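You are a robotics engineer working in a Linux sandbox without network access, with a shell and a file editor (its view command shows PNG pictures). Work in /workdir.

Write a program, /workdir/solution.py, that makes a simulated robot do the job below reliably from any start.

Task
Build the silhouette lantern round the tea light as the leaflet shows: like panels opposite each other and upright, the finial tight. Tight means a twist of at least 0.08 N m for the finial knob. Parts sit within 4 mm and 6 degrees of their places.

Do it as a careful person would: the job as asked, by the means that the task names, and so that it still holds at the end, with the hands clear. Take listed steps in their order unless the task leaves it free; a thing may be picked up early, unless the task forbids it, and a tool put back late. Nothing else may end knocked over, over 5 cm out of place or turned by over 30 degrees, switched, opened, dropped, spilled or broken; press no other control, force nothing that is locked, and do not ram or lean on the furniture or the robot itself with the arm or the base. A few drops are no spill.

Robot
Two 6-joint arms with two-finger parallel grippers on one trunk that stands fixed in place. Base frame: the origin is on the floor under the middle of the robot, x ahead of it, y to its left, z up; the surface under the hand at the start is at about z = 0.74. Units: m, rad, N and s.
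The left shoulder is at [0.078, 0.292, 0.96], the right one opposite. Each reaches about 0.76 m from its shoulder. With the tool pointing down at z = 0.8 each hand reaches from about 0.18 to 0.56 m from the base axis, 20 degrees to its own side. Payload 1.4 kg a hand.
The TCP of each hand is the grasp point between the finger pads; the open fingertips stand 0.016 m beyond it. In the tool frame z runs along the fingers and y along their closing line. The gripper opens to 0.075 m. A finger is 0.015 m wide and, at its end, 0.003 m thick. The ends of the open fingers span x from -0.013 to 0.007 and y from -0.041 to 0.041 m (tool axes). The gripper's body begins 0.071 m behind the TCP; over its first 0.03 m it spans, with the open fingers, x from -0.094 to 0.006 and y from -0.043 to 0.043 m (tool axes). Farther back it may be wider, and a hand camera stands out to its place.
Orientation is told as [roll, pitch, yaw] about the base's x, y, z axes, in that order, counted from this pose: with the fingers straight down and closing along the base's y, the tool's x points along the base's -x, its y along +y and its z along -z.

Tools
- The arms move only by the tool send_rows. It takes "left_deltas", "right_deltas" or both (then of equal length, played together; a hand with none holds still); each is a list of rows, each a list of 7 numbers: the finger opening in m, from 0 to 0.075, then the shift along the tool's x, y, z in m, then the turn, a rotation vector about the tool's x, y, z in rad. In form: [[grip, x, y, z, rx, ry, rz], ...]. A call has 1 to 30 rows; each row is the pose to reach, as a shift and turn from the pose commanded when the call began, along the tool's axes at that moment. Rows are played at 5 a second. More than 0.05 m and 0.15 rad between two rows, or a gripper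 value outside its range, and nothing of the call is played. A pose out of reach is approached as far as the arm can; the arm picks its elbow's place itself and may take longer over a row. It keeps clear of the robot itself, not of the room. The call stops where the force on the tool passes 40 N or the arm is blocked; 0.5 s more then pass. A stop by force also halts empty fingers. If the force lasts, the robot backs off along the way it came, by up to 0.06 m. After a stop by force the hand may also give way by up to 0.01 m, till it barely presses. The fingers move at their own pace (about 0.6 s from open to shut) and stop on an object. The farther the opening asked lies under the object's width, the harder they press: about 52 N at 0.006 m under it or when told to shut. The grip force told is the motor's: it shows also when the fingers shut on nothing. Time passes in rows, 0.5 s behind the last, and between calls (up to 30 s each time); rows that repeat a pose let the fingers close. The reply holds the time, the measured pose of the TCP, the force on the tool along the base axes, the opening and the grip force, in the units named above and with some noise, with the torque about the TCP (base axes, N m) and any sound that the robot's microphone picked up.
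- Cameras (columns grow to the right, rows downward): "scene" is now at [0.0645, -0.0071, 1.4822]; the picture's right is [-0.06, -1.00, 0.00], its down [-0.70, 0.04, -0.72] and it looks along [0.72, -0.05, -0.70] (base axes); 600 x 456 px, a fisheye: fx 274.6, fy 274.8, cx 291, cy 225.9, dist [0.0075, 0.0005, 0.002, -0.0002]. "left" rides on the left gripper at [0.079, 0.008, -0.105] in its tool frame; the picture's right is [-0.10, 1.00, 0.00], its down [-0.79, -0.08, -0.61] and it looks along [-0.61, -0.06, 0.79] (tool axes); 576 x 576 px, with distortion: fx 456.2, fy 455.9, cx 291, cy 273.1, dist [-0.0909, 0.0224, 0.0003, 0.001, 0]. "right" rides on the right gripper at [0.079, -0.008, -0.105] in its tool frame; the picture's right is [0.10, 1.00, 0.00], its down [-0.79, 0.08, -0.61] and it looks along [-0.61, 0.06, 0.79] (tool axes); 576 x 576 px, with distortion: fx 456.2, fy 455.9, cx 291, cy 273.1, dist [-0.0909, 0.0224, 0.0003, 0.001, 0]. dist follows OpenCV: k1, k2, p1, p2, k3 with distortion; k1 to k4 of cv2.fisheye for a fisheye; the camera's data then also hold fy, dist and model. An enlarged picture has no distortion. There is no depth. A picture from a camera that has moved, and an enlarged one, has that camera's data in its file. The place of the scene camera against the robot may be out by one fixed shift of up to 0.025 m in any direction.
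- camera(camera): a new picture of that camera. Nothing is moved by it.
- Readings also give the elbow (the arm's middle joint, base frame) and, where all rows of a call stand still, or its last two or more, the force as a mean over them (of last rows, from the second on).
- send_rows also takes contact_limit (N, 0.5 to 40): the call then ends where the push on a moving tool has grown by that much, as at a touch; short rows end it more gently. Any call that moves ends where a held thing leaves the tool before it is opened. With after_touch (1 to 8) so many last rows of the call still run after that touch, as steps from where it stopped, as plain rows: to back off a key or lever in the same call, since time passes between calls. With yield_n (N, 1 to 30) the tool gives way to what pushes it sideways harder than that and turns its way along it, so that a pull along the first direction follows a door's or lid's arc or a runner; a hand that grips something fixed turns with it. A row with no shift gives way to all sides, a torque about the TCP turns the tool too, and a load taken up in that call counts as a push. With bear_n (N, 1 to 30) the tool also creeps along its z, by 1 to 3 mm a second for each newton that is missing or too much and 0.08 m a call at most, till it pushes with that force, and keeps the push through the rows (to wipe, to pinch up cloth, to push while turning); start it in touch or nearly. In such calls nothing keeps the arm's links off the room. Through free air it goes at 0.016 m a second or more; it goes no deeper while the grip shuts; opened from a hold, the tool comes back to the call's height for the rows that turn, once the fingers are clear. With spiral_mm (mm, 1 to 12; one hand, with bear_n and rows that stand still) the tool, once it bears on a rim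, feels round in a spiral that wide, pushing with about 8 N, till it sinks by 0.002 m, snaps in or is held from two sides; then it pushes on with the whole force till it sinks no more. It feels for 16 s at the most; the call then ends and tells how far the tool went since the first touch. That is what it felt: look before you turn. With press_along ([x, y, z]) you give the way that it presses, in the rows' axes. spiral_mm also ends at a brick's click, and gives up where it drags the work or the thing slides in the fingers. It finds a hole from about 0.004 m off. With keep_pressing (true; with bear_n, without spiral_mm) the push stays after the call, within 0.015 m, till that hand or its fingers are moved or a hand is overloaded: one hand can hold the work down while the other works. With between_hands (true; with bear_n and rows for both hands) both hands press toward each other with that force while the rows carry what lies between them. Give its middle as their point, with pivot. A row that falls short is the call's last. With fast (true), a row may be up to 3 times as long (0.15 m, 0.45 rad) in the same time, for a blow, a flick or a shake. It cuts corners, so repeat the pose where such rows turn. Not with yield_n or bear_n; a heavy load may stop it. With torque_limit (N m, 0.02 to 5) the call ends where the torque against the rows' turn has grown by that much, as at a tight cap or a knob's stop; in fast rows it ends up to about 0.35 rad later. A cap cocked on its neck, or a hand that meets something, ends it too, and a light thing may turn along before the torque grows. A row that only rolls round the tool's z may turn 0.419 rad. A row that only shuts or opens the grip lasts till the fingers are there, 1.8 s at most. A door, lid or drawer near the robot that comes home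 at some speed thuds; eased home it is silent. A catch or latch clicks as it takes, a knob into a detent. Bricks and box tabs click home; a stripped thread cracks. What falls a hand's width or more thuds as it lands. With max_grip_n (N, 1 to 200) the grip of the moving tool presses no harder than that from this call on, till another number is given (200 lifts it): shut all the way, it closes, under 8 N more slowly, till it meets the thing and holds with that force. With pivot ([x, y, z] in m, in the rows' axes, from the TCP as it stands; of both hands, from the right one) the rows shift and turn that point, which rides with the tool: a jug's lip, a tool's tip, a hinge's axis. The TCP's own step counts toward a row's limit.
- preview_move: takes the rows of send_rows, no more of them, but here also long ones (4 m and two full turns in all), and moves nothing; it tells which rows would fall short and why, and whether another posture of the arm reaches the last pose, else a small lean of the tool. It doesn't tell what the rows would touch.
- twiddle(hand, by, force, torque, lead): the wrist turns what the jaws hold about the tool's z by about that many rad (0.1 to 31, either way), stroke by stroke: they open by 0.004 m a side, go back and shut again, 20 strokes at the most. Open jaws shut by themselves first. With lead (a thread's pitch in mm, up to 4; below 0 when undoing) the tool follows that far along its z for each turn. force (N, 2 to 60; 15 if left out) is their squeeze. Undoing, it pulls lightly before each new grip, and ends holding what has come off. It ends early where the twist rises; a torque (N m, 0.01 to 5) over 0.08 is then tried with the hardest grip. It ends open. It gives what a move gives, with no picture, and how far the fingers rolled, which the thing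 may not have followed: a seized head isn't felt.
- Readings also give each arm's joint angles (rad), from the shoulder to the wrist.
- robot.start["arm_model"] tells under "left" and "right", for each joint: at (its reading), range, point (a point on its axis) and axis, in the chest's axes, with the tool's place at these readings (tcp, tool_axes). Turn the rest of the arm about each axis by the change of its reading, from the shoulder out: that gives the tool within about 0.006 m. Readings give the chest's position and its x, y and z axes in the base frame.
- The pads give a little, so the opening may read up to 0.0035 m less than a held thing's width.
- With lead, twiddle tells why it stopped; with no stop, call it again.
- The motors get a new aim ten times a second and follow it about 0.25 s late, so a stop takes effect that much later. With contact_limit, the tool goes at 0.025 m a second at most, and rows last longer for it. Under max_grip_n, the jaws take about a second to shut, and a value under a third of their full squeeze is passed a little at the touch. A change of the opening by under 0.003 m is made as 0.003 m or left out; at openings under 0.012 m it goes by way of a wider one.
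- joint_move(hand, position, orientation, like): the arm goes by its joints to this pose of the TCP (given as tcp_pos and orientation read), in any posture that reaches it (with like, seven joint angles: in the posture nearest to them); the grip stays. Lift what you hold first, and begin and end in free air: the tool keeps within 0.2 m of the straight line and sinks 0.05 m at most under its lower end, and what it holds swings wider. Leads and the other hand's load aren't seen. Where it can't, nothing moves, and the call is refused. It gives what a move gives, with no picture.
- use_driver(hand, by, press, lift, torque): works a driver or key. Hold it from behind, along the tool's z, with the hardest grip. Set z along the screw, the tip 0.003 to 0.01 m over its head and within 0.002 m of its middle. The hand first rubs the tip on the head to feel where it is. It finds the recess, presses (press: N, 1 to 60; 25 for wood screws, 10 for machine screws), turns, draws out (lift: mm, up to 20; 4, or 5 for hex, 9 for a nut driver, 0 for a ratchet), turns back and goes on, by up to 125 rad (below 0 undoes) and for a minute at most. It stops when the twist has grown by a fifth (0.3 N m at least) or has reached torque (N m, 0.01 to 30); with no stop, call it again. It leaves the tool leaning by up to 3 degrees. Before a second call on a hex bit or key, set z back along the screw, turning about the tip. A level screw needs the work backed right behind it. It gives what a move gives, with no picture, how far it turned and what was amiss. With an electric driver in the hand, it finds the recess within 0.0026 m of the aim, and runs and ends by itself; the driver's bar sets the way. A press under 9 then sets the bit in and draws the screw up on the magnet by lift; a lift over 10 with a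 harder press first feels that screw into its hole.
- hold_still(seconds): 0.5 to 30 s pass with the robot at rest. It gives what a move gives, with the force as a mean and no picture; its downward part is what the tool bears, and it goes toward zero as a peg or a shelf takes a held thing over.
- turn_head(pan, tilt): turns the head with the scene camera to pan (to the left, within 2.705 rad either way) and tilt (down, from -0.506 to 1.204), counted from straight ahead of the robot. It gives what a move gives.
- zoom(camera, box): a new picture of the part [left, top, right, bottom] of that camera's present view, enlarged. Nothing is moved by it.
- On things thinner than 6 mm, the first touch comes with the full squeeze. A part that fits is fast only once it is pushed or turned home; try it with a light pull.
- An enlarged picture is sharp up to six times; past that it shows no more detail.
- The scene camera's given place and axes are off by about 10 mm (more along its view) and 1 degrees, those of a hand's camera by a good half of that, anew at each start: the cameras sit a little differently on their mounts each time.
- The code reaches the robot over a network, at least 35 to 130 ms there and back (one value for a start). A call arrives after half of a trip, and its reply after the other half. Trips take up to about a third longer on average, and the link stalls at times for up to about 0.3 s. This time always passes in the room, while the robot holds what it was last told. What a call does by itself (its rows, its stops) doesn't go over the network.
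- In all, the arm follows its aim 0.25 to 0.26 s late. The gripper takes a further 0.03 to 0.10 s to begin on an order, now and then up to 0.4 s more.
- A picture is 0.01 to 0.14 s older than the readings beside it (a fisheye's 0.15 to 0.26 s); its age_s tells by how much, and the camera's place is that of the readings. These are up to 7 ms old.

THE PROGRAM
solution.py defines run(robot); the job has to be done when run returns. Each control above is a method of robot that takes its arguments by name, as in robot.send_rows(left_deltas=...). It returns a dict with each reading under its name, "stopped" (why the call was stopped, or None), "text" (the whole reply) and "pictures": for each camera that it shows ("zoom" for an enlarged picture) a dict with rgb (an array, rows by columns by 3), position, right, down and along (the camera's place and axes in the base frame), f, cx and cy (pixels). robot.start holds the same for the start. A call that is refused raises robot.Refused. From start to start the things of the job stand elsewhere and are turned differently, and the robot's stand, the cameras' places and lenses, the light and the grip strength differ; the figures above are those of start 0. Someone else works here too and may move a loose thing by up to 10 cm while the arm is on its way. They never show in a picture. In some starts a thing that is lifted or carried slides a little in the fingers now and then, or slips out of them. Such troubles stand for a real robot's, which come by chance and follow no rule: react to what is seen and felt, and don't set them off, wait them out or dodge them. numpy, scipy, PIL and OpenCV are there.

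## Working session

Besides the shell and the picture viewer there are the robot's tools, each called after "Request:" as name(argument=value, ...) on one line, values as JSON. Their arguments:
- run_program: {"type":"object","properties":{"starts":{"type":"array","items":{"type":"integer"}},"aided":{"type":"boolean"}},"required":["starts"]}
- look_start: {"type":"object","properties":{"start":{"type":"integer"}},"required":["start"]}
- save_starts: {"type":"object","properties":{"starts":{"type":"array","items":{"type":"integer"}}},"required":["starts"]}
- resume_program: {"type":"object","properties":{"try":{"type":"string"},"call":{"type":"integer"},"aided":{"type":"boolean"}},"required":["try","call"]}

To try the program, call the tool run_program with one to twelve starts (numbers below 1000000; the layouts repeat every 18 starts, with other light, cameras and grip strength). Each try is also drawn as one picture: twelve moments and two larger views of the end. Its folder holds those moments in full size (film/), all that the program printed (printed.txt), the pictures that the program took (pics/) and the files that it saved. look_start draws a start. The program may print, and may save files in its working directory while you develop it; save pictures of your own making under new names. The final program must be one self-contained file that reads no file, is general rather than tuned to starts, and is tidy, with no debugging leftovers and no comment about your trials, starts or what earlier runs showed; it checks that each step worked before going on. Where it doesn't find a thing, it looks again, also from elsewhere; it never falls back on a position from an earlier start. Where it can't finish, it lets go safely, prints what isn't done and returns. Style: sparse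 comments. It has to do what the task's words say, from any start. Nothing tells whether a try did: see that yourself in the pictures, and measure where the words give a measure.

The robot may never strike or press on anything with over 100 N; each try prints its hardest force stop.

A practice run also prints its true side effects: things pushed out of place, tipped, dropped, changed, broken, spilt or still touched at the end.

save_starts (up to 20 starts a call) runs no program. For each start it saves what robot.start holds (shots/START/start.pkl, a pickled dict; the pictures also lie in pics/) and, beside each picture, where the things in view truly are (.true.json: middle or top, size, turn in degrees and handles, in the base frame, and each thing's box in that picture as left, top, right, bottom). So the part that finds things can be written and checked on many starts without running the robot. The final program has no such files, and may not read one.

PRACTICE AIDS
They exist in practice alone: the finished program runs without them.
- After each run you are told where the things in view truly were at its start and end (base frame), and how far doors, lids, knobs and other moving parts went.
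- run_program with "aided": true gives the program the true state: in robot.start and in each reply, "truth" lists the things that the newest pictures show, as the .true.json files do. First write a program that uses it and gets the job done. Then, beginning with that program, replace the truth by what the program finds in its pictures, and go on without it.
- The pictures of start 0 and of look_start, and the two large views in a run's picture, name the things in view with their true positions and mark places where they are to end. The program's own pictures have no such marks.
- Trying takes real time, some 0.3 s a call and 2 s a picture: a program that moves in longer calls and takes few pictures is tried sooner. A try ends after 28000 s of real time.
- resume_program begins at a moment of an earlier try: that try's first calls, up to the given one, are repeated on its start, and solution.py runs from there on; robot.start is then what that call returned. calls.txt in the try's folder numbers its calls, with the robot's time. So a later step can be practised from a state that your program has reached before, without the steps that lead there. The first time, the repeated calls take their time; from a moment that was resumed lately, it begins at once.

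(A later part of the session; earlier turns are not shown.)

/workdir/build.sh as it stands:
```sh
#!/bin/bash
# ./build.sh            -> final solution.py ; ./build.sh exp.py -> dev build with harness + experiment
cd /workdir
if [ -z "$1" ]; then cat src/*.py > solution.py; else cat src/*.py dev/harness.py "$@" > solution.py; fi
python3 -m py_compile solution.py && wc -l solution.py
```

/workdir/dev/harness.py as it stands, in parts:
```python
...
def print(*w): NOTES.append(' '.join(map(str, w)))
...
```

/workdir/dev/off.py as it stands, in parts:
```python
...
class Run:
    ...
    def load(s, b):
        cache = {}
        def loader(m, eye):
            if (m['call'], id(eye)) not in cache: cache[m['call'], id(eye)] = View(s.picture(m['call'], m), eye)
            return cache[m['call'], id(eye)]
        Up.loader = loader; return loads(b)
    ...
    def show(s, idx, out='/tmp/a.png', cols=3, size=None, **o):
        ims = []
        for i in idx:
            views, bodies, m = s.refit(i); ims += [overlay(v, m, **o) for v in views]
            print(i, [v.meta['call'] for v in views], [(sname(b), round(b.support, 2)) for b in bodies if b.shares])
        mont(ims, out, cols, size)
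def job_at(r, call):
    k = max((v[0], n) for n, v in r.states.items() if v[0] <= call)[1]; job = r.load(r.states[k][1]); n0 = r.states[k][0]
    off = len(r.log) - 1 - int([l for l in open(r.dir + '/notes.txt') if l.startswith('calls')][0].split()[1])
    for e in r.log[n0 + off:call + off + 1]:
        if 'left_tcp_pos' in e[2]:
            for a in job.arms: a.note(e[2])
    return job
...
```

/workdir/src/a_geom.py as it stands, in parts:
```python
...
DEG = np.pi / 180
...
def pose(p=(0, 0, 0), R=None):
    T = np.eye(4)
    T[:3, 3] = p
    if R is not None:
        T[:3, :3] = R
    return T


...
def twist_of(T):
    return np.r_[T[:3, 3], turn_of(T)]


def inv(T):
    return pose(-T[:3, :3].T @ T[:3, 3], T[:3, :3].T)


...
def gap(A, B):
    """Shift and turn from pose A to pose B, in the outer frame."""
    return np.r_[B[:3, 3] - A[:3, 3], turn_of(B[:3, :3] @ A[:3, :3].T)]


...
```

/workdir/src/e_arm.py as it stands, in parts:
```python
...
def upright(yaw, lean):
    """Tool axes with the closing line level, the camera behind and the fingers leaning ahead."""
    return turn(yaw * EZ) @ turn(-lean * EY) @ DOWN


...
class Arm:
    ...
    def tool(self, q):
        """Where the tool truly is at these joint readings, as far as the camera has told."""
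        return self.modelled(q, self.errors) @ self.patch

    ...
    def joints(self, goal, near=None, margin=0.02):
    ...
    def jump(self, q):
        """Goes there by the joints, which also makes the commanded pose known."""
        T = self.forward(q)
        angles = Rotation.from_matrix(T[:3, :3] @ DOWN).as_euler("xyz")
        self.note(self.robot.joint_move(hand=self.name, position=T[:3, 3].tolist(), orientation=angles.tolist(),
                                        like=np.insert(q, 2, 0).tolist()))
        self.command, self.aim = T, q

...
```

View /tmp/a.png

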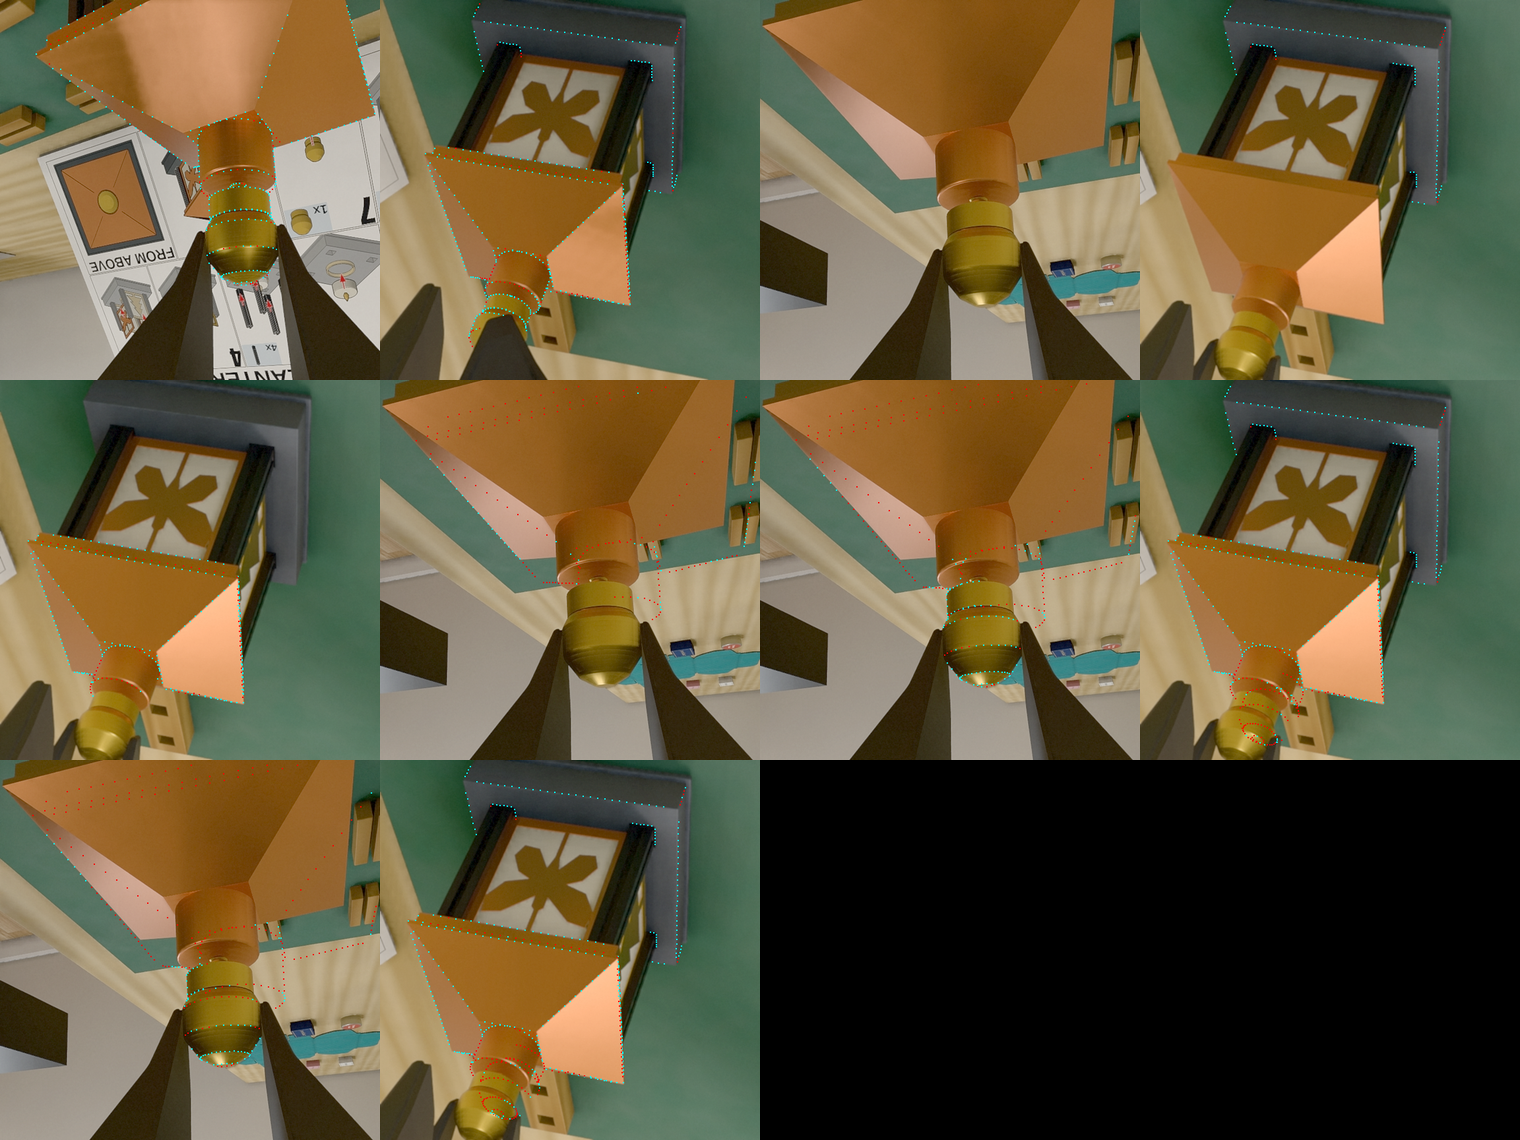

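```bash
cd /workdir && cat > /tmp/t.py <<'E'
from dev.off import *
r=Run('023_start61')
job=job_at(r,422); a=job.arms[0]
print('errors',a.errors*1000,'low',a.low,'high',a.high)
for f in r.follows:
    if 459<=f[0]<=470 and f[1]=='left':
        print(f[0],'path0',np.round(f[3][0],3),'pathN',np.round(f[3][-1],3),'aim',np.round(f[8],3),'q',np.round(f[9],3))
for n in range(459,470):
    e=r.log[n]
    if 'left_tcp_pos' in e[2]: print(n,e[0],e[2]['left_tcp_pos'],e[2]['left_orientation'],e[2]['left_joint angles'],e[2]['left_wrist_force'])
E
PYTHONPATH=/workdir python3 /tmp/t.py
```

```text
errors [ 23.6   -8.04  -0.05 -62.26  70.87 -55.45 -17.72  18.88   0.58   2.83   0.89  -2.29  -6.49  10.31   0.95] low [-2.58 -1.54  0.03 -1.54  0.03 -2.06] high [3.02 2.06 3.05 1.54 3.11 2.06]
460 path0 [0.88 0.73 1.09 0.76 1.84 0.49] pathN [0.88 0.74 1.08 0.76 1.84 0.5 ] aim [0.87 0.77 1.06 0.78 1.82 0.52] q [0.88 0.74 1.08 0.77 1.83 0.5 ]
463 path0 [0.86 0.72 1.12 0.72 1.75 0.39] pathN [ 0.69  1.03  0.52  1.28  0.92 -0.87] aim [ 0.68  1.06  0.49  1.3   0.92 -0.88] q [ 0.69  1.07  0.49  1.3   0.94 -0.85]
466 path0 [ 0.69  0.88  0.81  1.05  0.98 -0.73] pathN [0.91 0.83 0.92 0.94 1.96 0.7 ] aim [0.92 0.85 0.89 0.95 1.99 0.72] q [0.91 0.82 0.92 0.94 1.96 0.69]
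467 path0 [0.91 0.83 0.9  0.96 1.96 0.69] pathN [0.91 0.83 0.85 0.99 1.96 0.69] aim [0.91 0.85 0.82 1.   1.97 0.7 ] q [0.91 0.83 0.86 0.99 1.96 0.7 ]
468 path0 [0.91 0.81 0.86 1.   1.97 0.7 ] pathN [0.88 0.75 1.01 0.85 1.84 0.49] aim [0.87 0.76 1.02 0.83 1.83 0.48] q [0.88 0.75 0.99 0.87 1.85 0.5 ]
460 send_rows [0.424, -0.1033, 0.9264] [-0.068, -0.6, -0.282] [0.88, 0.74, 0.0, 1.086, 0.766, 1.834, 0.501] [-5.2, 5.8, -0.9]
463 send_rows [0.4243, -0.0917, 0.9208] [-0.218, -0.651, -1.555] [0.686, 1.073, 0.0, 0.49, 1.306, 0.937, -0.853] [0.9, -1.3, 0.1]
466 send_rows [0.4222, -0.1048, 0.9289] [-0.03, -0.597, -0.112] [0.909, 0.822, 0.0, 0.918, 0.935, 1.962, 0.695] [-6.5, 9.1, -3.5]
467 send_rows [0.4235, -0.1038, 0.943] [-0.035, -0.6, -0.103] [0.908, 0.826, 0.0, 0.857, 0.99, 1.963, 0.698] [-6.3, 8.0, -3.4]
468 send_rows [0.4229, -0.1006, 0.9431] [-0.04, -0.59, -0.298] [0.881, 0.752, 0.0, 0.993, 0.867, 1.847, 0.496] [-1.4, 0.5, 1.0]
```

```bash
cd /workdir && cat > /tmp/t.py <<'E'
from dev.off import *
r=Run('023_start61')
job=job_at(r,422); a=job.arms[0]
for f in r.follows:
    if f[0] in (460,463,466) and f[1]=='left':
        print(f[0],'miss',gap(a.tool(f[3][-1]),a.tool(f[9]))*1000,'aim',gap(a.tool(f[3][-1]),a.tool(f[8]))*1000,'sag',f[6]*1000,'drag',f[7]*1000)
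r=Run('023_start59')
for n in range(419,424):
    e=r.log[n]
    if 'left_tcp_pos' in e[2]: print(n,e[0],e[2]['right_tcp_pos'],e[2]['right_orientation'],e[2]['right_joint angles'],e[2]['right_elbow'],e[2]['right_gripper_width'])
E
PYTHONPATH=/workdir python3 /tmp/t.py; grep -h " turned " runs/02[0-3]*/notes.txt | cut -c1-120; grep -h "out of reach" runs/02[0-3]*/notes.txt | grep -v TROUBLE | cut -c1-200 | head -30
```

```text
460 miss [-1.62  1.2   0.72  0.79  5.67  0.15] aim [ 1.95  0.68 -5.78 -2.45 23.83 13.94] sag [  2.02 -12.7   -7.3   -7.45   5.04   2.18] drag [ 7.59 28.18 21.1  17.49 16.18 15.03]
463 miss [ -1.6    3.05 -14.94  40.14  27.26  17.87] aim [  3.45   4.77 -10.01  18.71   8.07  -0.76] sag [  2.02 -12.7   -7.3   -7.45   5.04   2.18] drag [ 7.59 28.18 21.1  17.49 16.18 15.03]
466 miss [ 0.94 -0.78  3.52 -8.32 -5.83 -3.64] aim [ -1.11  -5.52   1.41  -2.33 -15.    11.19] sag [  2.02 -12.7   -7.3   -7.45   5.04   2.18] drag [ 7.59 28.18 21.1  17.49 16.18 15.03]
419 send_rows [0.364, 0.0538, 0.8973] [0.04, -0.202, -0.005] [0.836, 0.77, 0.0, 1.073, 1.133, 1.695, 0.827] [0.1969, -0.1488, 1.1498] 0.0462
420 send_rows [0.2717, -0.1691, 0.8485] [-0.053, 0.167, 2.405] [0.843, 0.002, 0.0, 2.421, 0.667, 1.738, -1.571] [0.0741, -0.285, 1.224] 0.0462
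422 send_rows [0.2712, -0.1726, 0.8276] [-0.042, 0.164, 2.405] [0.833, 0.059, 0.0, 2.466, 0.574, 1.735, -1.578] [0.084, -0.2729, 1.2241] 0.0462
423 send_rows [0.2718, -0.1726, 0.849] [-0.047, 0.16, 2.407] [0.829, -0.007, 0.0, 2.426, 0.674, 1.73, -1.587] [0.0721, -0.2869, 1.2241] 0.0462
 509 f13 turned [-0.1 -0.  -1.3] [ -0.4   0.5  81.8  -3.1   5.1 -13.4] 0.84 0.79
 530 f218 turned [-0.   0.1 -1.3] [-0.   2.  81.  -2.3 -0.9 -7.3] 0.84 0.82
 575 f211 turned [  3.1  11.  -24.9] [   4.7    3.5   81.7   17.9  -10.7 1506.2] 0.44 0.27
 460 f189 turned [ 0.1 -0.  -1.3] [  0.8  -1.2  81.8  -5.9   0.  -18.4] 0.8 0.68
 587 f228 turned [-0.  -0.3 -1.3] [ -0.1   0.7  81.1  -8.4  -1.5 -15.7] 0.87 0.79
 539 f221 turned [-0.2 -0.  -1.3] [   1.1   -0.5   81.8    8.9    1.6 1543.8] 0.88 0.78
 500 f199 turned [ 0.7 -0.4 -2.1] [ -0.8  -0.2  81.6   2.6   1.  -21.7] 0.85 0.74
 506 f207 turned [-0.  -0.  -1.4] [    0.4     1.3    81.2   -10.8     3.3 -1587.9] 0.79 0.76
 508 f292 turned [  6.5  11.4 -25.8] [   4.1   -0.6   82.1   28.9  -16.  1559.5] 0.44 0.48
 526 f313 turned [-0.2  0.1 -1.2] [   2.9    0.7   81.2    2.7   -1.9 1545.2] 0.85 0.74
 535 f316 turned [ 0.  -0.1 -1.2] [   -0.4     1.4    81.5    -2.5    -0.7 -1591.2] 0.87 0.75
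 462 f277 turned [-0.  -0.  -1.3] [    1.8     1.2    81.1    -0.3     0.6 -1584.4] 0.77 0.74
 711 f397 turned [-0.   0.1 -1.3] [    1.4     0.8    81.7    -2.      1.2 -1582.2] 0.83 0.75
 504 f286 turned [ 0.1 -0.2 -1.3] [  1.    1.6  81.1  -3.    1.4 -22.7] 0.8 0.79
 461 f274 turned [ 0.   0.  -1.3] [ -0.2  -1.2  81.4  -6.1  -2.7 -24. ] 0.78 0.78
 474 f274 turned [ 0.1 -0.  -1.3] [ -0.7   0.5  81.2   0.2  -0.6 -17.5] 0.74 0.72
 482 f285 turned [ 0.   0.  -1.3] [ -1.4  -0.8  81.9  -3.9   1.4 -17.6] 0.85 0.77
 512 f292 turned [ 0.  -0.  -1.3] [ -3.4   1.2  80.1  -2.7 -11.3 -21.4] 0.82 0.77
 457 f266 turned [-0.   0.  -1.1] [ 0.  -0.4 81.5 -4.5 -0.4 -7.5] 0.85 0.8
 491 f274 turned [-0.1  0.  -1.4] [  -0.4    0.6   81.7    0.6    5.2 1543.2] 0.84 0.76
 596 f343 turned [ 0.  -0.  -1.3] [ -0.2   1.   81.3  -0.3   1.4 -27. ] 0.8 0.82
 465 f266 turned [ -1.1   7.9 -16.4] [   3.3    2.9   80.2    0.2   -2.5 1552.4] 0.41 0.51
 835 f528 turned [  4.2   4.9 -19.8] [   6.4   -0.5   80.6   -5.8   10.1 1457.8] 0.44 0.19
 497 f285 turned [-0.1 -0.1 -1.4] [   0.    -0.6   82.     3.3   -4.1 1549.8] 0.85 0.78
 495 f295 turned [-0.1 -0.3 -1.3] [  2.    2.1  81.   -0.3   8.1 -14.3] 0.78 0.78
1342 f537 GIVE UP a pose is out of reach
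The left arm: a pose is out of reach.
The left arm: a pose is out of reach.
   [call 93 send_rows] None | right hand out of reach, approached as far as the arm can: row 3 (row 3: the arm would meet the other arm; short by 0.005 m and 0.0 rad)
   [call 94 send_rows] None | right hand out of reach, approached as far as the arm can: row 1 (row 1: the arm would meet the other arm; short by 0.007 m and 0.017 rad)
   [call 114 send_rows] None | right hand out of reach, approached as far as the arm can: row 1 (row 1: the arm would meet the other arm; short by 0.016 m and 0.035 rad)
   [call 422 send_rows] None | right hand out of reach, approached as far as the arm can: row 4 (row 4: the arm would meet the robot's body; short by 0.009 m and 0.0 rad)
   [call 441 send_rows] None | right hand out of reach, approached as far as the arm can: row 2 (row 2: the arm would meet the robot's body; short by 0.003 m and 0.0 rad)
   [call 461 send_rows] None | right hand out of reach, approached as far as the arm can: row 2 (row 2: the arm would meet the robot's body; short by 0.003 m and 0.0 rad)
   [call 479 send_rows] None | right hand out of reach, approached as far as the arm can: row 3 (row 3: the arm would meet the robot's body; short by 0.008 m and 0.0 rad)
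   [call 496 send_rows] None | right hand out of reach, approached as far as the arm can: row 3 (row 3: the arm would meet the robot's body; short by 0.009 m and 0.0 rad)
   [call 514 send_rows] None | right hand out of reach, approached as far as the arm can: row 3 (row 3: the arm would meet the robot's body; short by 0.006 m and 0.0 rad)
```

```bash
cd /workdir && sed -n '/checkpoint 9 /,/checkpoint 10 /p' runs/023_start62/notes.txt | cut -c1-160; sed -n '/checkpoint 7 /,/checkpoint 8 /p' runs/023_start60/notes.txt | cut -c1-160; cat > /tmp/t.py <<'E'
from dev.off import *
r=Run('023_start62')
r.show([238,239,240,241,244,249],cols=4,size=380)
E
PYTHONPATH=/workdir python3 /tmp/t.py
```

```text
## checkpoint 9 call 401 t 612.1
 404 f230 spot roof 0.86 [ 0.2  0.6  0.3 -1.9  4.   5.9]
 408 f230 take right 0.0 [0.9 1.3 1.9 1.  2.5 0.5] 0.027
 412 f231 watch 42 0.79 0.74
 418 f238 slid? 0.43 0.44 [ 0.3  0.  -9.1  0.  25.  -0. ] 0.44
 418 f238 line up [-4.4 -3.5  7.5] [-4.7  3.8  7.4] 0.45
 425 f242 slid? 0.41 0.5 [  0.3   0.  -10.6   0.   25.   -0. ] 0.5
 425 f242 line up [ 3.9  2.6 -5.4] [20.1 -0.9 -2.3] 0.59
 428 f245 TROUBLE the roof isn't seen in the hand
 442 f245 base moved 0.43 [0. 0. 0. 0. 0. 0.]
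 442 f245 found finial None 0.74 0.0 [-131.8   -4.2  -26.1    0.     0.    -1.8]
## checkpoint 9+ call 442 t 678.7
 447 f246 watch 43 0.93 0.76
 449 f250 slid? 0.35 0.65 [-1.5  0.   9.   0.   0.   0. ] 0.58
 456 f253 line up [-0.3 -1.6 -4.2] [-3.8  2.6 -1.3] 0.73
 461 f256 line up [-0.87  0.65 -0.31] [-4.4  4.2  1. ] 0.73
 465 f259 roof round [ 0.8  0.5  0.5  4.8 -0.9 -2.1]
 470 f262 confirm roof 0.73 [ 0.8  0.3  0.2  9.9  0.  -2.7]
## checkpoint 10 call 470 t 726.4
## checkpoint 7 call 368 t 576.8
 371 f201 spot panel 0.89 [  0.4   1.3  -0.3 -64.3   0.5   3.7]
 375 f201 take right 30.0 [-0.8 -0.5 -0.2  5.8  2.2 -0.5] 0.0015
 380 f202 watch 47 0.34 0.92
 385 f208 line up [-0.6 -1.   1.1] [-0.6  0.1  5.9] 0.79
 389 f211 hook [-31.7   0.5  79.7] tops [-38.   -1.3] [35.8 -0.9] [0.77 0.69 0.87]
 393 f214 hook [-35.    0.2  81.1] tops [-35.1  -0.2] [38.7 -0.4] [0.78 0.64 0.86]
 397 f217 centre [-32.7   2.   78.2] tops [-35.8  -0.4] [38.6 -2.8] [0.83 0.73 0.93]
 401 f220 centre [-34.9  -0.5  71.3] tops [-36.2  -0.4] [38.1 -0.7] [0.85 0.64 0.85]
 401 f220 TROUBLE a pose is out of reach
 416 f220 base moved 0.61 [-0.8 -0.3 -0.   0.   0.  -5.6]
 416 f220 found roof None 0.7 0.0 [ -92.3 -146.6  -26.1   -0.     0.   654.9]
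 416 f220 found panel butterfly 0.84 0.005 [  -3.4 -150.4  -25.9 -104.8 -104.7 1568.7]
 416 f220 found finial None 0.6 0.0 [-88.9 259.6 -26.1   0.    0.   -0.6]
## checkpoint 7+ call 416 t 649.8
 420 f221 watch 44 0.39 0.93
 425 f227 line up [-1.3 -0.4 -0. ] [ 2.6 10.7  1. ] 0.84
 429 f230 hook [-31.6  -1.2  79.3] tops [-38.    0.8] [37.4 -3.7] [0.84 0.89 0.66]
 433 f233 hook [-34.5  -0.9  80.7] tops [-35.1   0.3] [38.1 -0.1] [0.85 0.83 0.88]
 437 f236 centre [-34.3  -1.4  77.6] tops [-35.8   0.4] [38.   0.3] [0.79 0.74 0.86]
 441 f239 centre [-32.2  -0.4  76.7] tops [-36.   -0.5] [38.7 -0.8] [0.79 0.73 0.88]
 445 f242 centre [-32.8  -0.2  72.8] tops [-35.6  -0.5] [39.6 -6.4] [0.78 0.72 0.49]
 452 f248 line up [0.5  0.65 0.51] [-0.6 -3.2  2.6] 0.83
 456 f251 hook [-32.8   0.6  80. ] tops [-35.1  -0.4] [36.8 -1.8] [0.83 0.75 0.86]
 460 f254 centre [-32.1  -0.9  79.3] tops [-36.    0.8] [35.5  1.2] [0.74 0.66 0.76]
 463 f257 centre [-33.4  -1.6  41.9] tops [-36.6  -0.5] [41.6 -4.7] [0.76 0.74 0.59]
 467 f260 centre [-34.1  -1.1  42.6] tops [-36.9  -0.2] [41.  -3.9] [0.78 0.77 0.6 ]
 471 f263 centre [-33.    0.4  44.9] tops [-35.9  -0.6] [36.6 -0.6] [0.7  0.78 0.91]
 479 f269 confirm panel 0.82 [ 0.  -0.2  0.5 13.2  9.5 -7.1]
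## checkpoint 8 call 479 t 744.9
238 [424] [('BASE', np.float64(0.8))]
239 [425] [('BASE', np.float64(0.58))]
240 [424, 425] [('BASE', np.float64(0.74)), ('ROOF', np.float64(0.51))]
241 [424, 425] [('BASE', np.float64(0.75)), ('ROOF', np.float64(0.59))]
244 [427, 428] [('BASE', np.float64(0.75)), ('ROOF', np.float64(0.4))]
249 [448, 449] [('BASE', np.float64(0.8)), ('ROOF', np.float64(0.8))]
```

View /tmp/a.png

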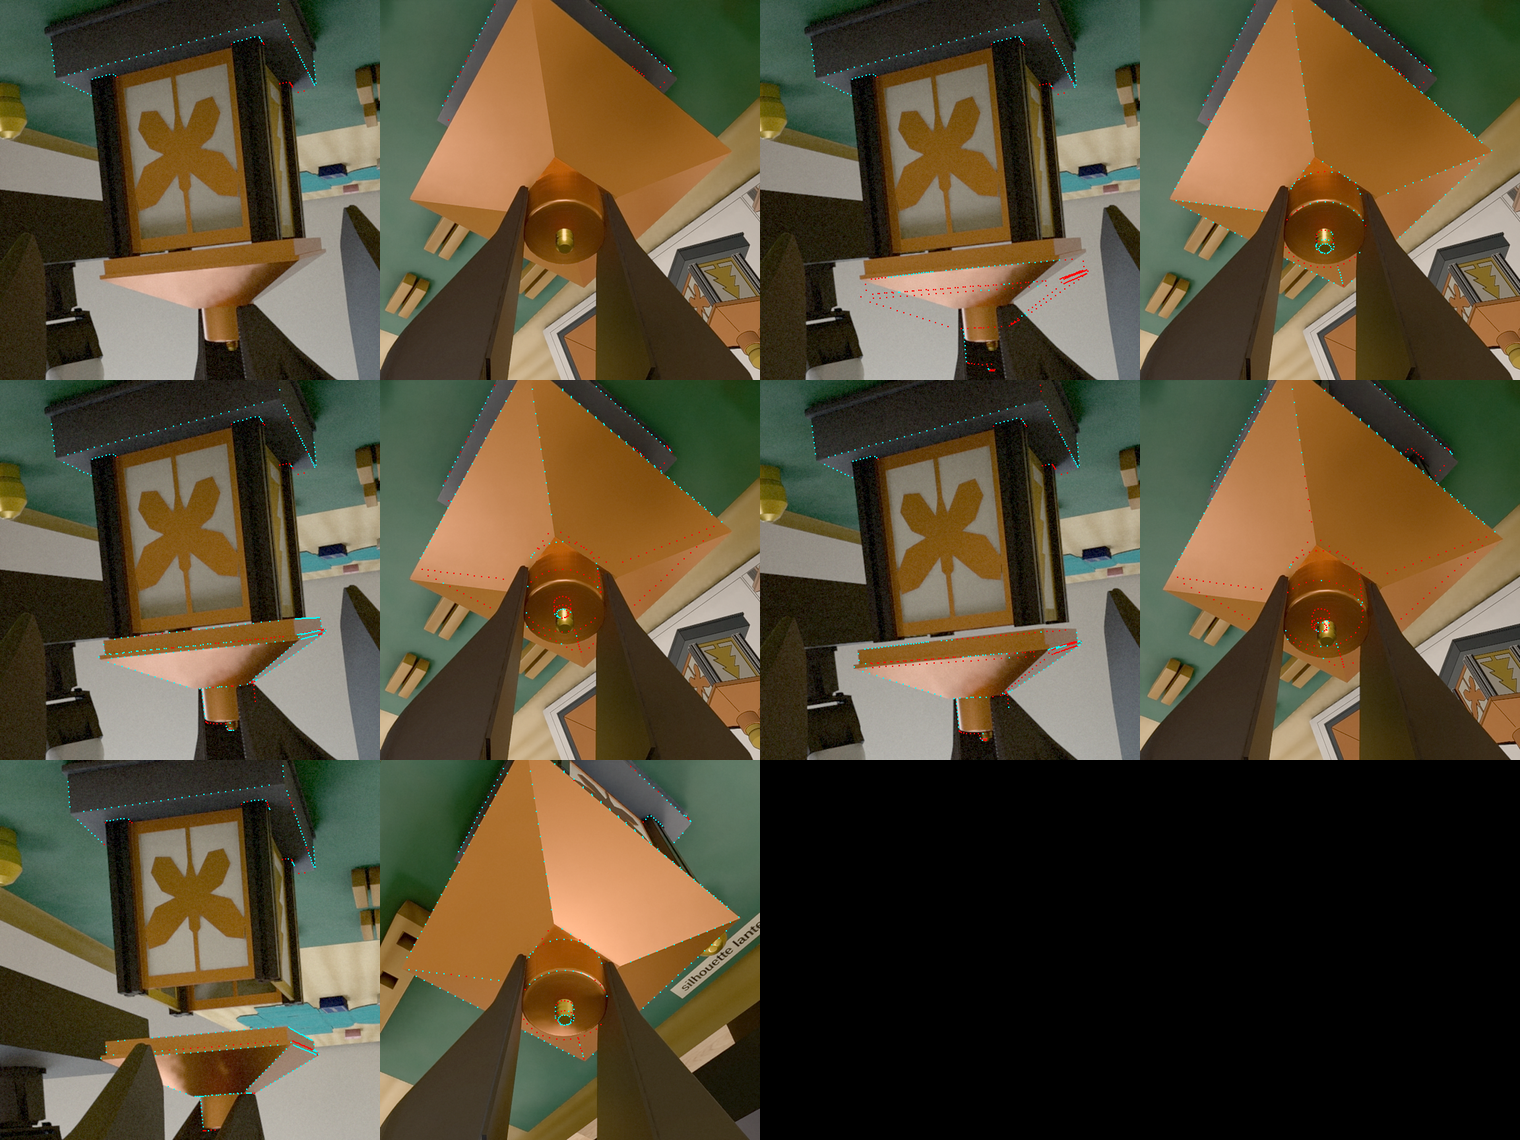

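```bash
cd /workdir && cat > /tmp/t.py <<'E'
from dev.off import *
for d in sorted(glob.glob('runs/02[23]*')):
    L=pickle.load(open(d+'/log.pkl','rb')); cps=sorted((v[0],k) for k,v in L['states'].items() if k[0]!='r')
    job=None; out=[]
    low=np.array([-2.58,-1.54,0.03,-1.54,0.03,-2.06]); high=np.array([3.02,2.06,3.05,1.54,3.11,2.06])
    for (a,k),(b,_) in zip(cps,cps[1:]+[(9999,0)]):
        F=[f for f in L['follows'] if a<f[0]<=b and f[2]]
        if F:
            Q=np.vstack([f[3] for f in F]); out.append('%s%s:%.2f/%.2f'%(k,F[0][1][0],Q[:,2].min(),min((Q-low)[:,3:].min(),(high-Q)[:,3:].min())))
    print(d[5:],int(d.split('start')[1])%18,' '.join(out))
r=Run('023_start60')
for f in r.follows:
    if 390<=f[0]<=403: print(f[0],f[1],np.round(f[3][-1],2),np.round(f[9],2))
E
PYTHONPATH=/workdir python3 /tmp/t.py; nproc; free -g | head -2
```

```text
022_start43 7 0l:1.16/0.92 1l:0.83/0.78 2l:0.73/0.49 3r:1.85/0.85 4l:0.94/0.43 5r:1.22/0.35 6r:1.58/0.47 7r:1.32/0.45 8r:1.52/0.54 9r:1.40/0.40 10l:0.29/0.16
022_start44 8 0l:1.07/0.45 1l:1.01/0.53 2l:1.11/0.43 3l:1.20/0.48 4l:1.31/0.40 5r:1.08/0.27 6r:1.44/0.42 7r:1.10/0.30 8r:1.43/0.43 9+r:1.34/0.30 10r:1.21/0.16
022_start50 14 0l:1.03/0.39 1l:0.99/0.48 2l:1.05/0.38 3l:1.20/0.46 4l:1.28/0.35 5r:1.01/0.23 6r:1.39/0.39 7r:1.04/0.26 8r:1.38/0.40 9r:1.30/0.28 10l:1.00/0.16
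022_start51 15 0l:0.88/0.32 1l:0.55/0.31 2+l:0.96/0.39 3l:0.59/0.19 4l:1.11/0.33 5r:1.27/0.32 6+r:1.55/0.38 7r:1.24/0.30 8r:1.52/0.40 9r:1.52/0.27 10l:0.73/0.13
022_start52 16 0l:0.97/0.25 1l:0.70/0.58 2l:0.82/0.51 3l:0.82/0.44 4l:1.05/0.45 5r:0.78/0.36 6r:0.97/0.28 7r:0.94/0.50 8r:0.98/0.39 9r:0.94/0.46 10l:0.59/0.21
022_start53 17 0l:1.29/0.50 1l:1.03/0.36 2l:1.20/0.34 3l:1.22/0.33 4l:1.43/0.38 5r:1.02/0.38 6r:1.20/0.35 7r:0.94/0.31 8r:1.18/0.32 9r:1.03/0.35 10l:1.16/0.14
022_start54 0 0l:1.29/0.52 1l:1.03/0.38 2l:1.21/0.36 3l:1.20/0.34 4l:1.44/0.41 5r:1.01/0.38 6r:1.21/0.35 7r:0.93/0.32 8r:1.17/0.32 9r:1.01/0.35 10l:1.19/0.17
022_start55 1 0l:0.99/0.39 1l:0.95/0.49 2l:1.14/0.50 3l:0.97/0.28 4l:1.30/0.42 5r:0.86/0.39 6r:1.11/0.40 7r:0.93/0.45 8r:1.10/0.42 9r:1.07/0.53 10l:0.91/0.12
023_start56 2 0l:0.99/0.41 1l:0.69/0.44 2l:0.80/0.42 3l:0.93/0.38 4l:1.01/0.34 5r:0.86/0.55 6r:0.91/0.38 7r:0.72/0.45 8r:0.86/0.39 9r:0.80/0.48 10l:0.61/0.09
023_start57 3 0l:1.57/0.70 1l:1.12/0.38 2l:1.38/0.48 3l:1.46/0.47 4l:1.63/0.49 5l:1.43/0.48 6r:0.83/0.21 7r:0.75/0.32 8r:1.08/0.38 9l:1.44/0.37 10l:1.44/0.24
023_start58 4 0l:0.88/0.36 1l:0.61/0.36 2l:0.88/0.35 3l:0.87/0.37 4l:1.14/0.36 5r:1.26/0.32 6r:1.58/0.42 7r:1.28/0.34 8r:1.54/0.45 9r:1.52/0.38 10l:0.76/0.14
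023_start59 5 0+l:1.49/0.61 1l:1.14/0.34 2l:1.33/0.42 3l:1.41/0.40 4l:1.57/0.42 5r:0.70/0.30 6r:0.91/0.28 7r:0.80/0.37 8r:0.90/0.24
023_start60 6 0l:0.87/0.37 1l:0.69/0.44 2l:0.83/0.45 3l:0.95/0.40 4l:1.10/0.35 5r:0.67/0.41 6r:0.74/0.25 7r:0.47/0.28 7+r:0.48/0.29 8r:0.71/0.27 9r:0.52/0.29 10l:0.64/0.09
023_start61 7 0l:1.18/0.97 1l:0.83/0.79 2l:0.72/0.48 3l:0.84/0.60 4l:1.00/0.49 5r:1.21/0.34 6r:1.60/0.48 7r:1.31/0.44 8r:1.52/0.52 9r:1.40/0.39 10l:0.52/0.26 10+l:0.65/0.39 10++l:0.75/0.47 10+++l:0.45/0.19
023_start62 8 0l:1.03/0.41 1l:0.99/0.50 2l:1.01/0.36 3l:1.19/0.47 4l:1.29/0.37 5r:1.06/0.26 6r:1.43/0.40 7r:1.08/0.28 8r:1.41/0.41 9+r:1.22/0.27 10r:1.22/0.15
023_start63 9 0l:1.32/0.53 1l:1.04/0.38 2l:1.21/0.36 3l:1.20/0.34 4l:1.40/0.37 5r:1.00/0.36 6r:1.18/0.33 7r:0.97/0.34 8r:1.20/0.33 9r:1.04/0.37 10l:1.20/0.12
390 right [0.86 0.69 1.13 0.8  2.08 0.67] [0.86 0.69 1.13 0.78 2.07 0.67]
391 right [0.87 0.71 1.1  0.81 2.09 0.68] [0.87 0.71 1.1  0.81 2.09 0.69]
394 right [0.8  1.04 0.47 1.26 1.92 0.68] [0.8  1.04 0.46 1.26 1.91 0.68]
395 right [0.79 1.06 0.43 1.27 1.92 0.68] [0.79 1.07 0.4  1.29 1.91 0.68]
398 right [0.79 1.11 0.33 1.35 1.95 0.76] [0.79 1.11 0.35 1.34 1.94 0.76]
399 right [0.79 1.04 0.48 1.25 1.92 0.67] [0.79 1.04 0.48 1.25 1.91 0.67]
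402 right [0.81 0.93 0.63 1.15 1.97 0.67] [0.81 0.93 0.63 1.15 1.97 0.67]
403 right [0.81 1.03 0.36 1.33 1.97 0.67] [0.81 0.98 0.44 1.28 1.97 0.67]
2
               total        used        free      shared  buff/cache   available
Mem:               3           0           3           0           0           3
```

```bash
cd /workdir && cat > dev/exp11.py <<'E'
import re
def dev_main(robot):
    arm = Arm(robot, 'right'); out = []
    Arm(robot, 'left').jump(Arm(robot, 'left').wide)
    for y in (0.05, -0.08, -0.17, -0.3, -0.42):
        for yaw in (0, 45, 90, 135, 170, -45, -90):
            q = arm.joints(pose([0.36, y, 0.92], upright(yaw * DEG, 0)))
            if q is None: continue
            try: arm.jump(q)
            except robot.Refused as e: print('refused', y, yaw); continue
            for z in (0.775, 0.83, 0.9):
                for lean in (0, 20, -20):
                    P = [pose([0.34 - 0.008 * k, y, z], upright(yaw * DEG, lean * DEG)) for k in range(30)]
                    Q = []
                    for T in P:
                        qq = arm.joints(T, Q[-1] if Q else q, 0.0)
                        if qq is None: break
                        Q.append(qq)
                    if len(Q) < 2: continue
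                    r = robot._r.preview_move(right_deltas=[[0.046, *twist_of(inv(arm.command) @ T)] for T in P[:len(Q)]])
                    out.append((y, yaw, z, lean, np.array(Q), r['text']))
    pickle.dump((out, robot.start['arm_model']), open('probe.pkl', 'wb')); print(len(out)); print(out[5][-1])
E
./build.sh dev/exp11.py
```

```text
2083 solution.py
```

Request:
run_program(starts=[59])

```text
start 59: the program ran to its end; ended at 47 s after 234 calls; force stops 0; side effects: none; picture: runs/024_start59/film.png
truly, at the start (base frame, m): battery tea light middle [0.37, 0.314, 0.766], turned 94.0 degrees; corner post middle [0.427, 0.348, 0.803], turned -90.0 degrees; corner post middle [0.427, 0.303, 0.803], turned -90.0 degrees; corner post middle [0.427, 0.258, 0.803], turned -90.0 degrees; corner post middle [0.427, 0.213, 0.803], turned -90.0 degrees; fir tree panel middle [0.455, -0.07, 0.792], turned -90.0 degrees; butterfly panel middle [0.455, -0.17, 0.792], turned -90.0 degrees; fir tree panel middle [0.365, -0.17, 0.792], turned -90.0 degrees; butterfly panel middle [0.365, -0.07, 0.792], turned -90.0 degrees; lantern roof middle [0.276, -0.182, 0.776], turned -73.0 degrees; finial knob middle [0.248, 0.173, 0.764], turned -66.0 degrees; lantern base middle [0.372, 0.08, 0.765], turned -90.0 degrees; green job board middle [0.342, 0.08, 0.756], turned -90.0 degrees; lantern leaflet middle [0.637, 0.132, 0.873], turned -98.0 degrees
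truly, at the end (base frame, m): battery tea light middle [0.37, 0.314, 0.766], turned 94.0 degrees; corner post middle [0.427, 0.348, 0.803], turned -90.0 degrees; corner post middle [0.427, 0.303, 0.803], turned -90.0 degrees; corner post middle [0.427, 0.258, 0.803], turned -90.0 degrees; corner post middle [0.427, 0.213, 0.803], turned -90.0 degrees; fir tree panel middle [0.455, -0.07, 0.792], turned -90.0 degrees; butterfly panel middle [0.455, -0.17, 0.792], turned -90.0 degrees; fir tree panel middle [0.365, -0.17, 0.792], turned -90.0 degrees; butterfly panel middle [0.365, -0.07, 0.792], turned -90.0 degrees; lantern roof middle [0.276, -0.182, 0.776], turned -73.0 degrees; finial knob middle [0.248, 0.173, 0.764], turned -66.0 degrees; pendant box middle [0.372, -0.61, 0.749], turned -86.0 degrees; wax tin middle [0.462, -0.61, 0.748], turned -90.0 degrees
right hand would fall short: row 9, 10, 11, 12, 13, 14, 15, 16, 17, 18, 19, 20, 21, 22, 23, 24, 25, 26, 27, 28, 29, 30 (row 9: the arm would meet the robot's body; short by 0.008 m and 0.0 rad; no clear posture reaches the last pose from here)
```

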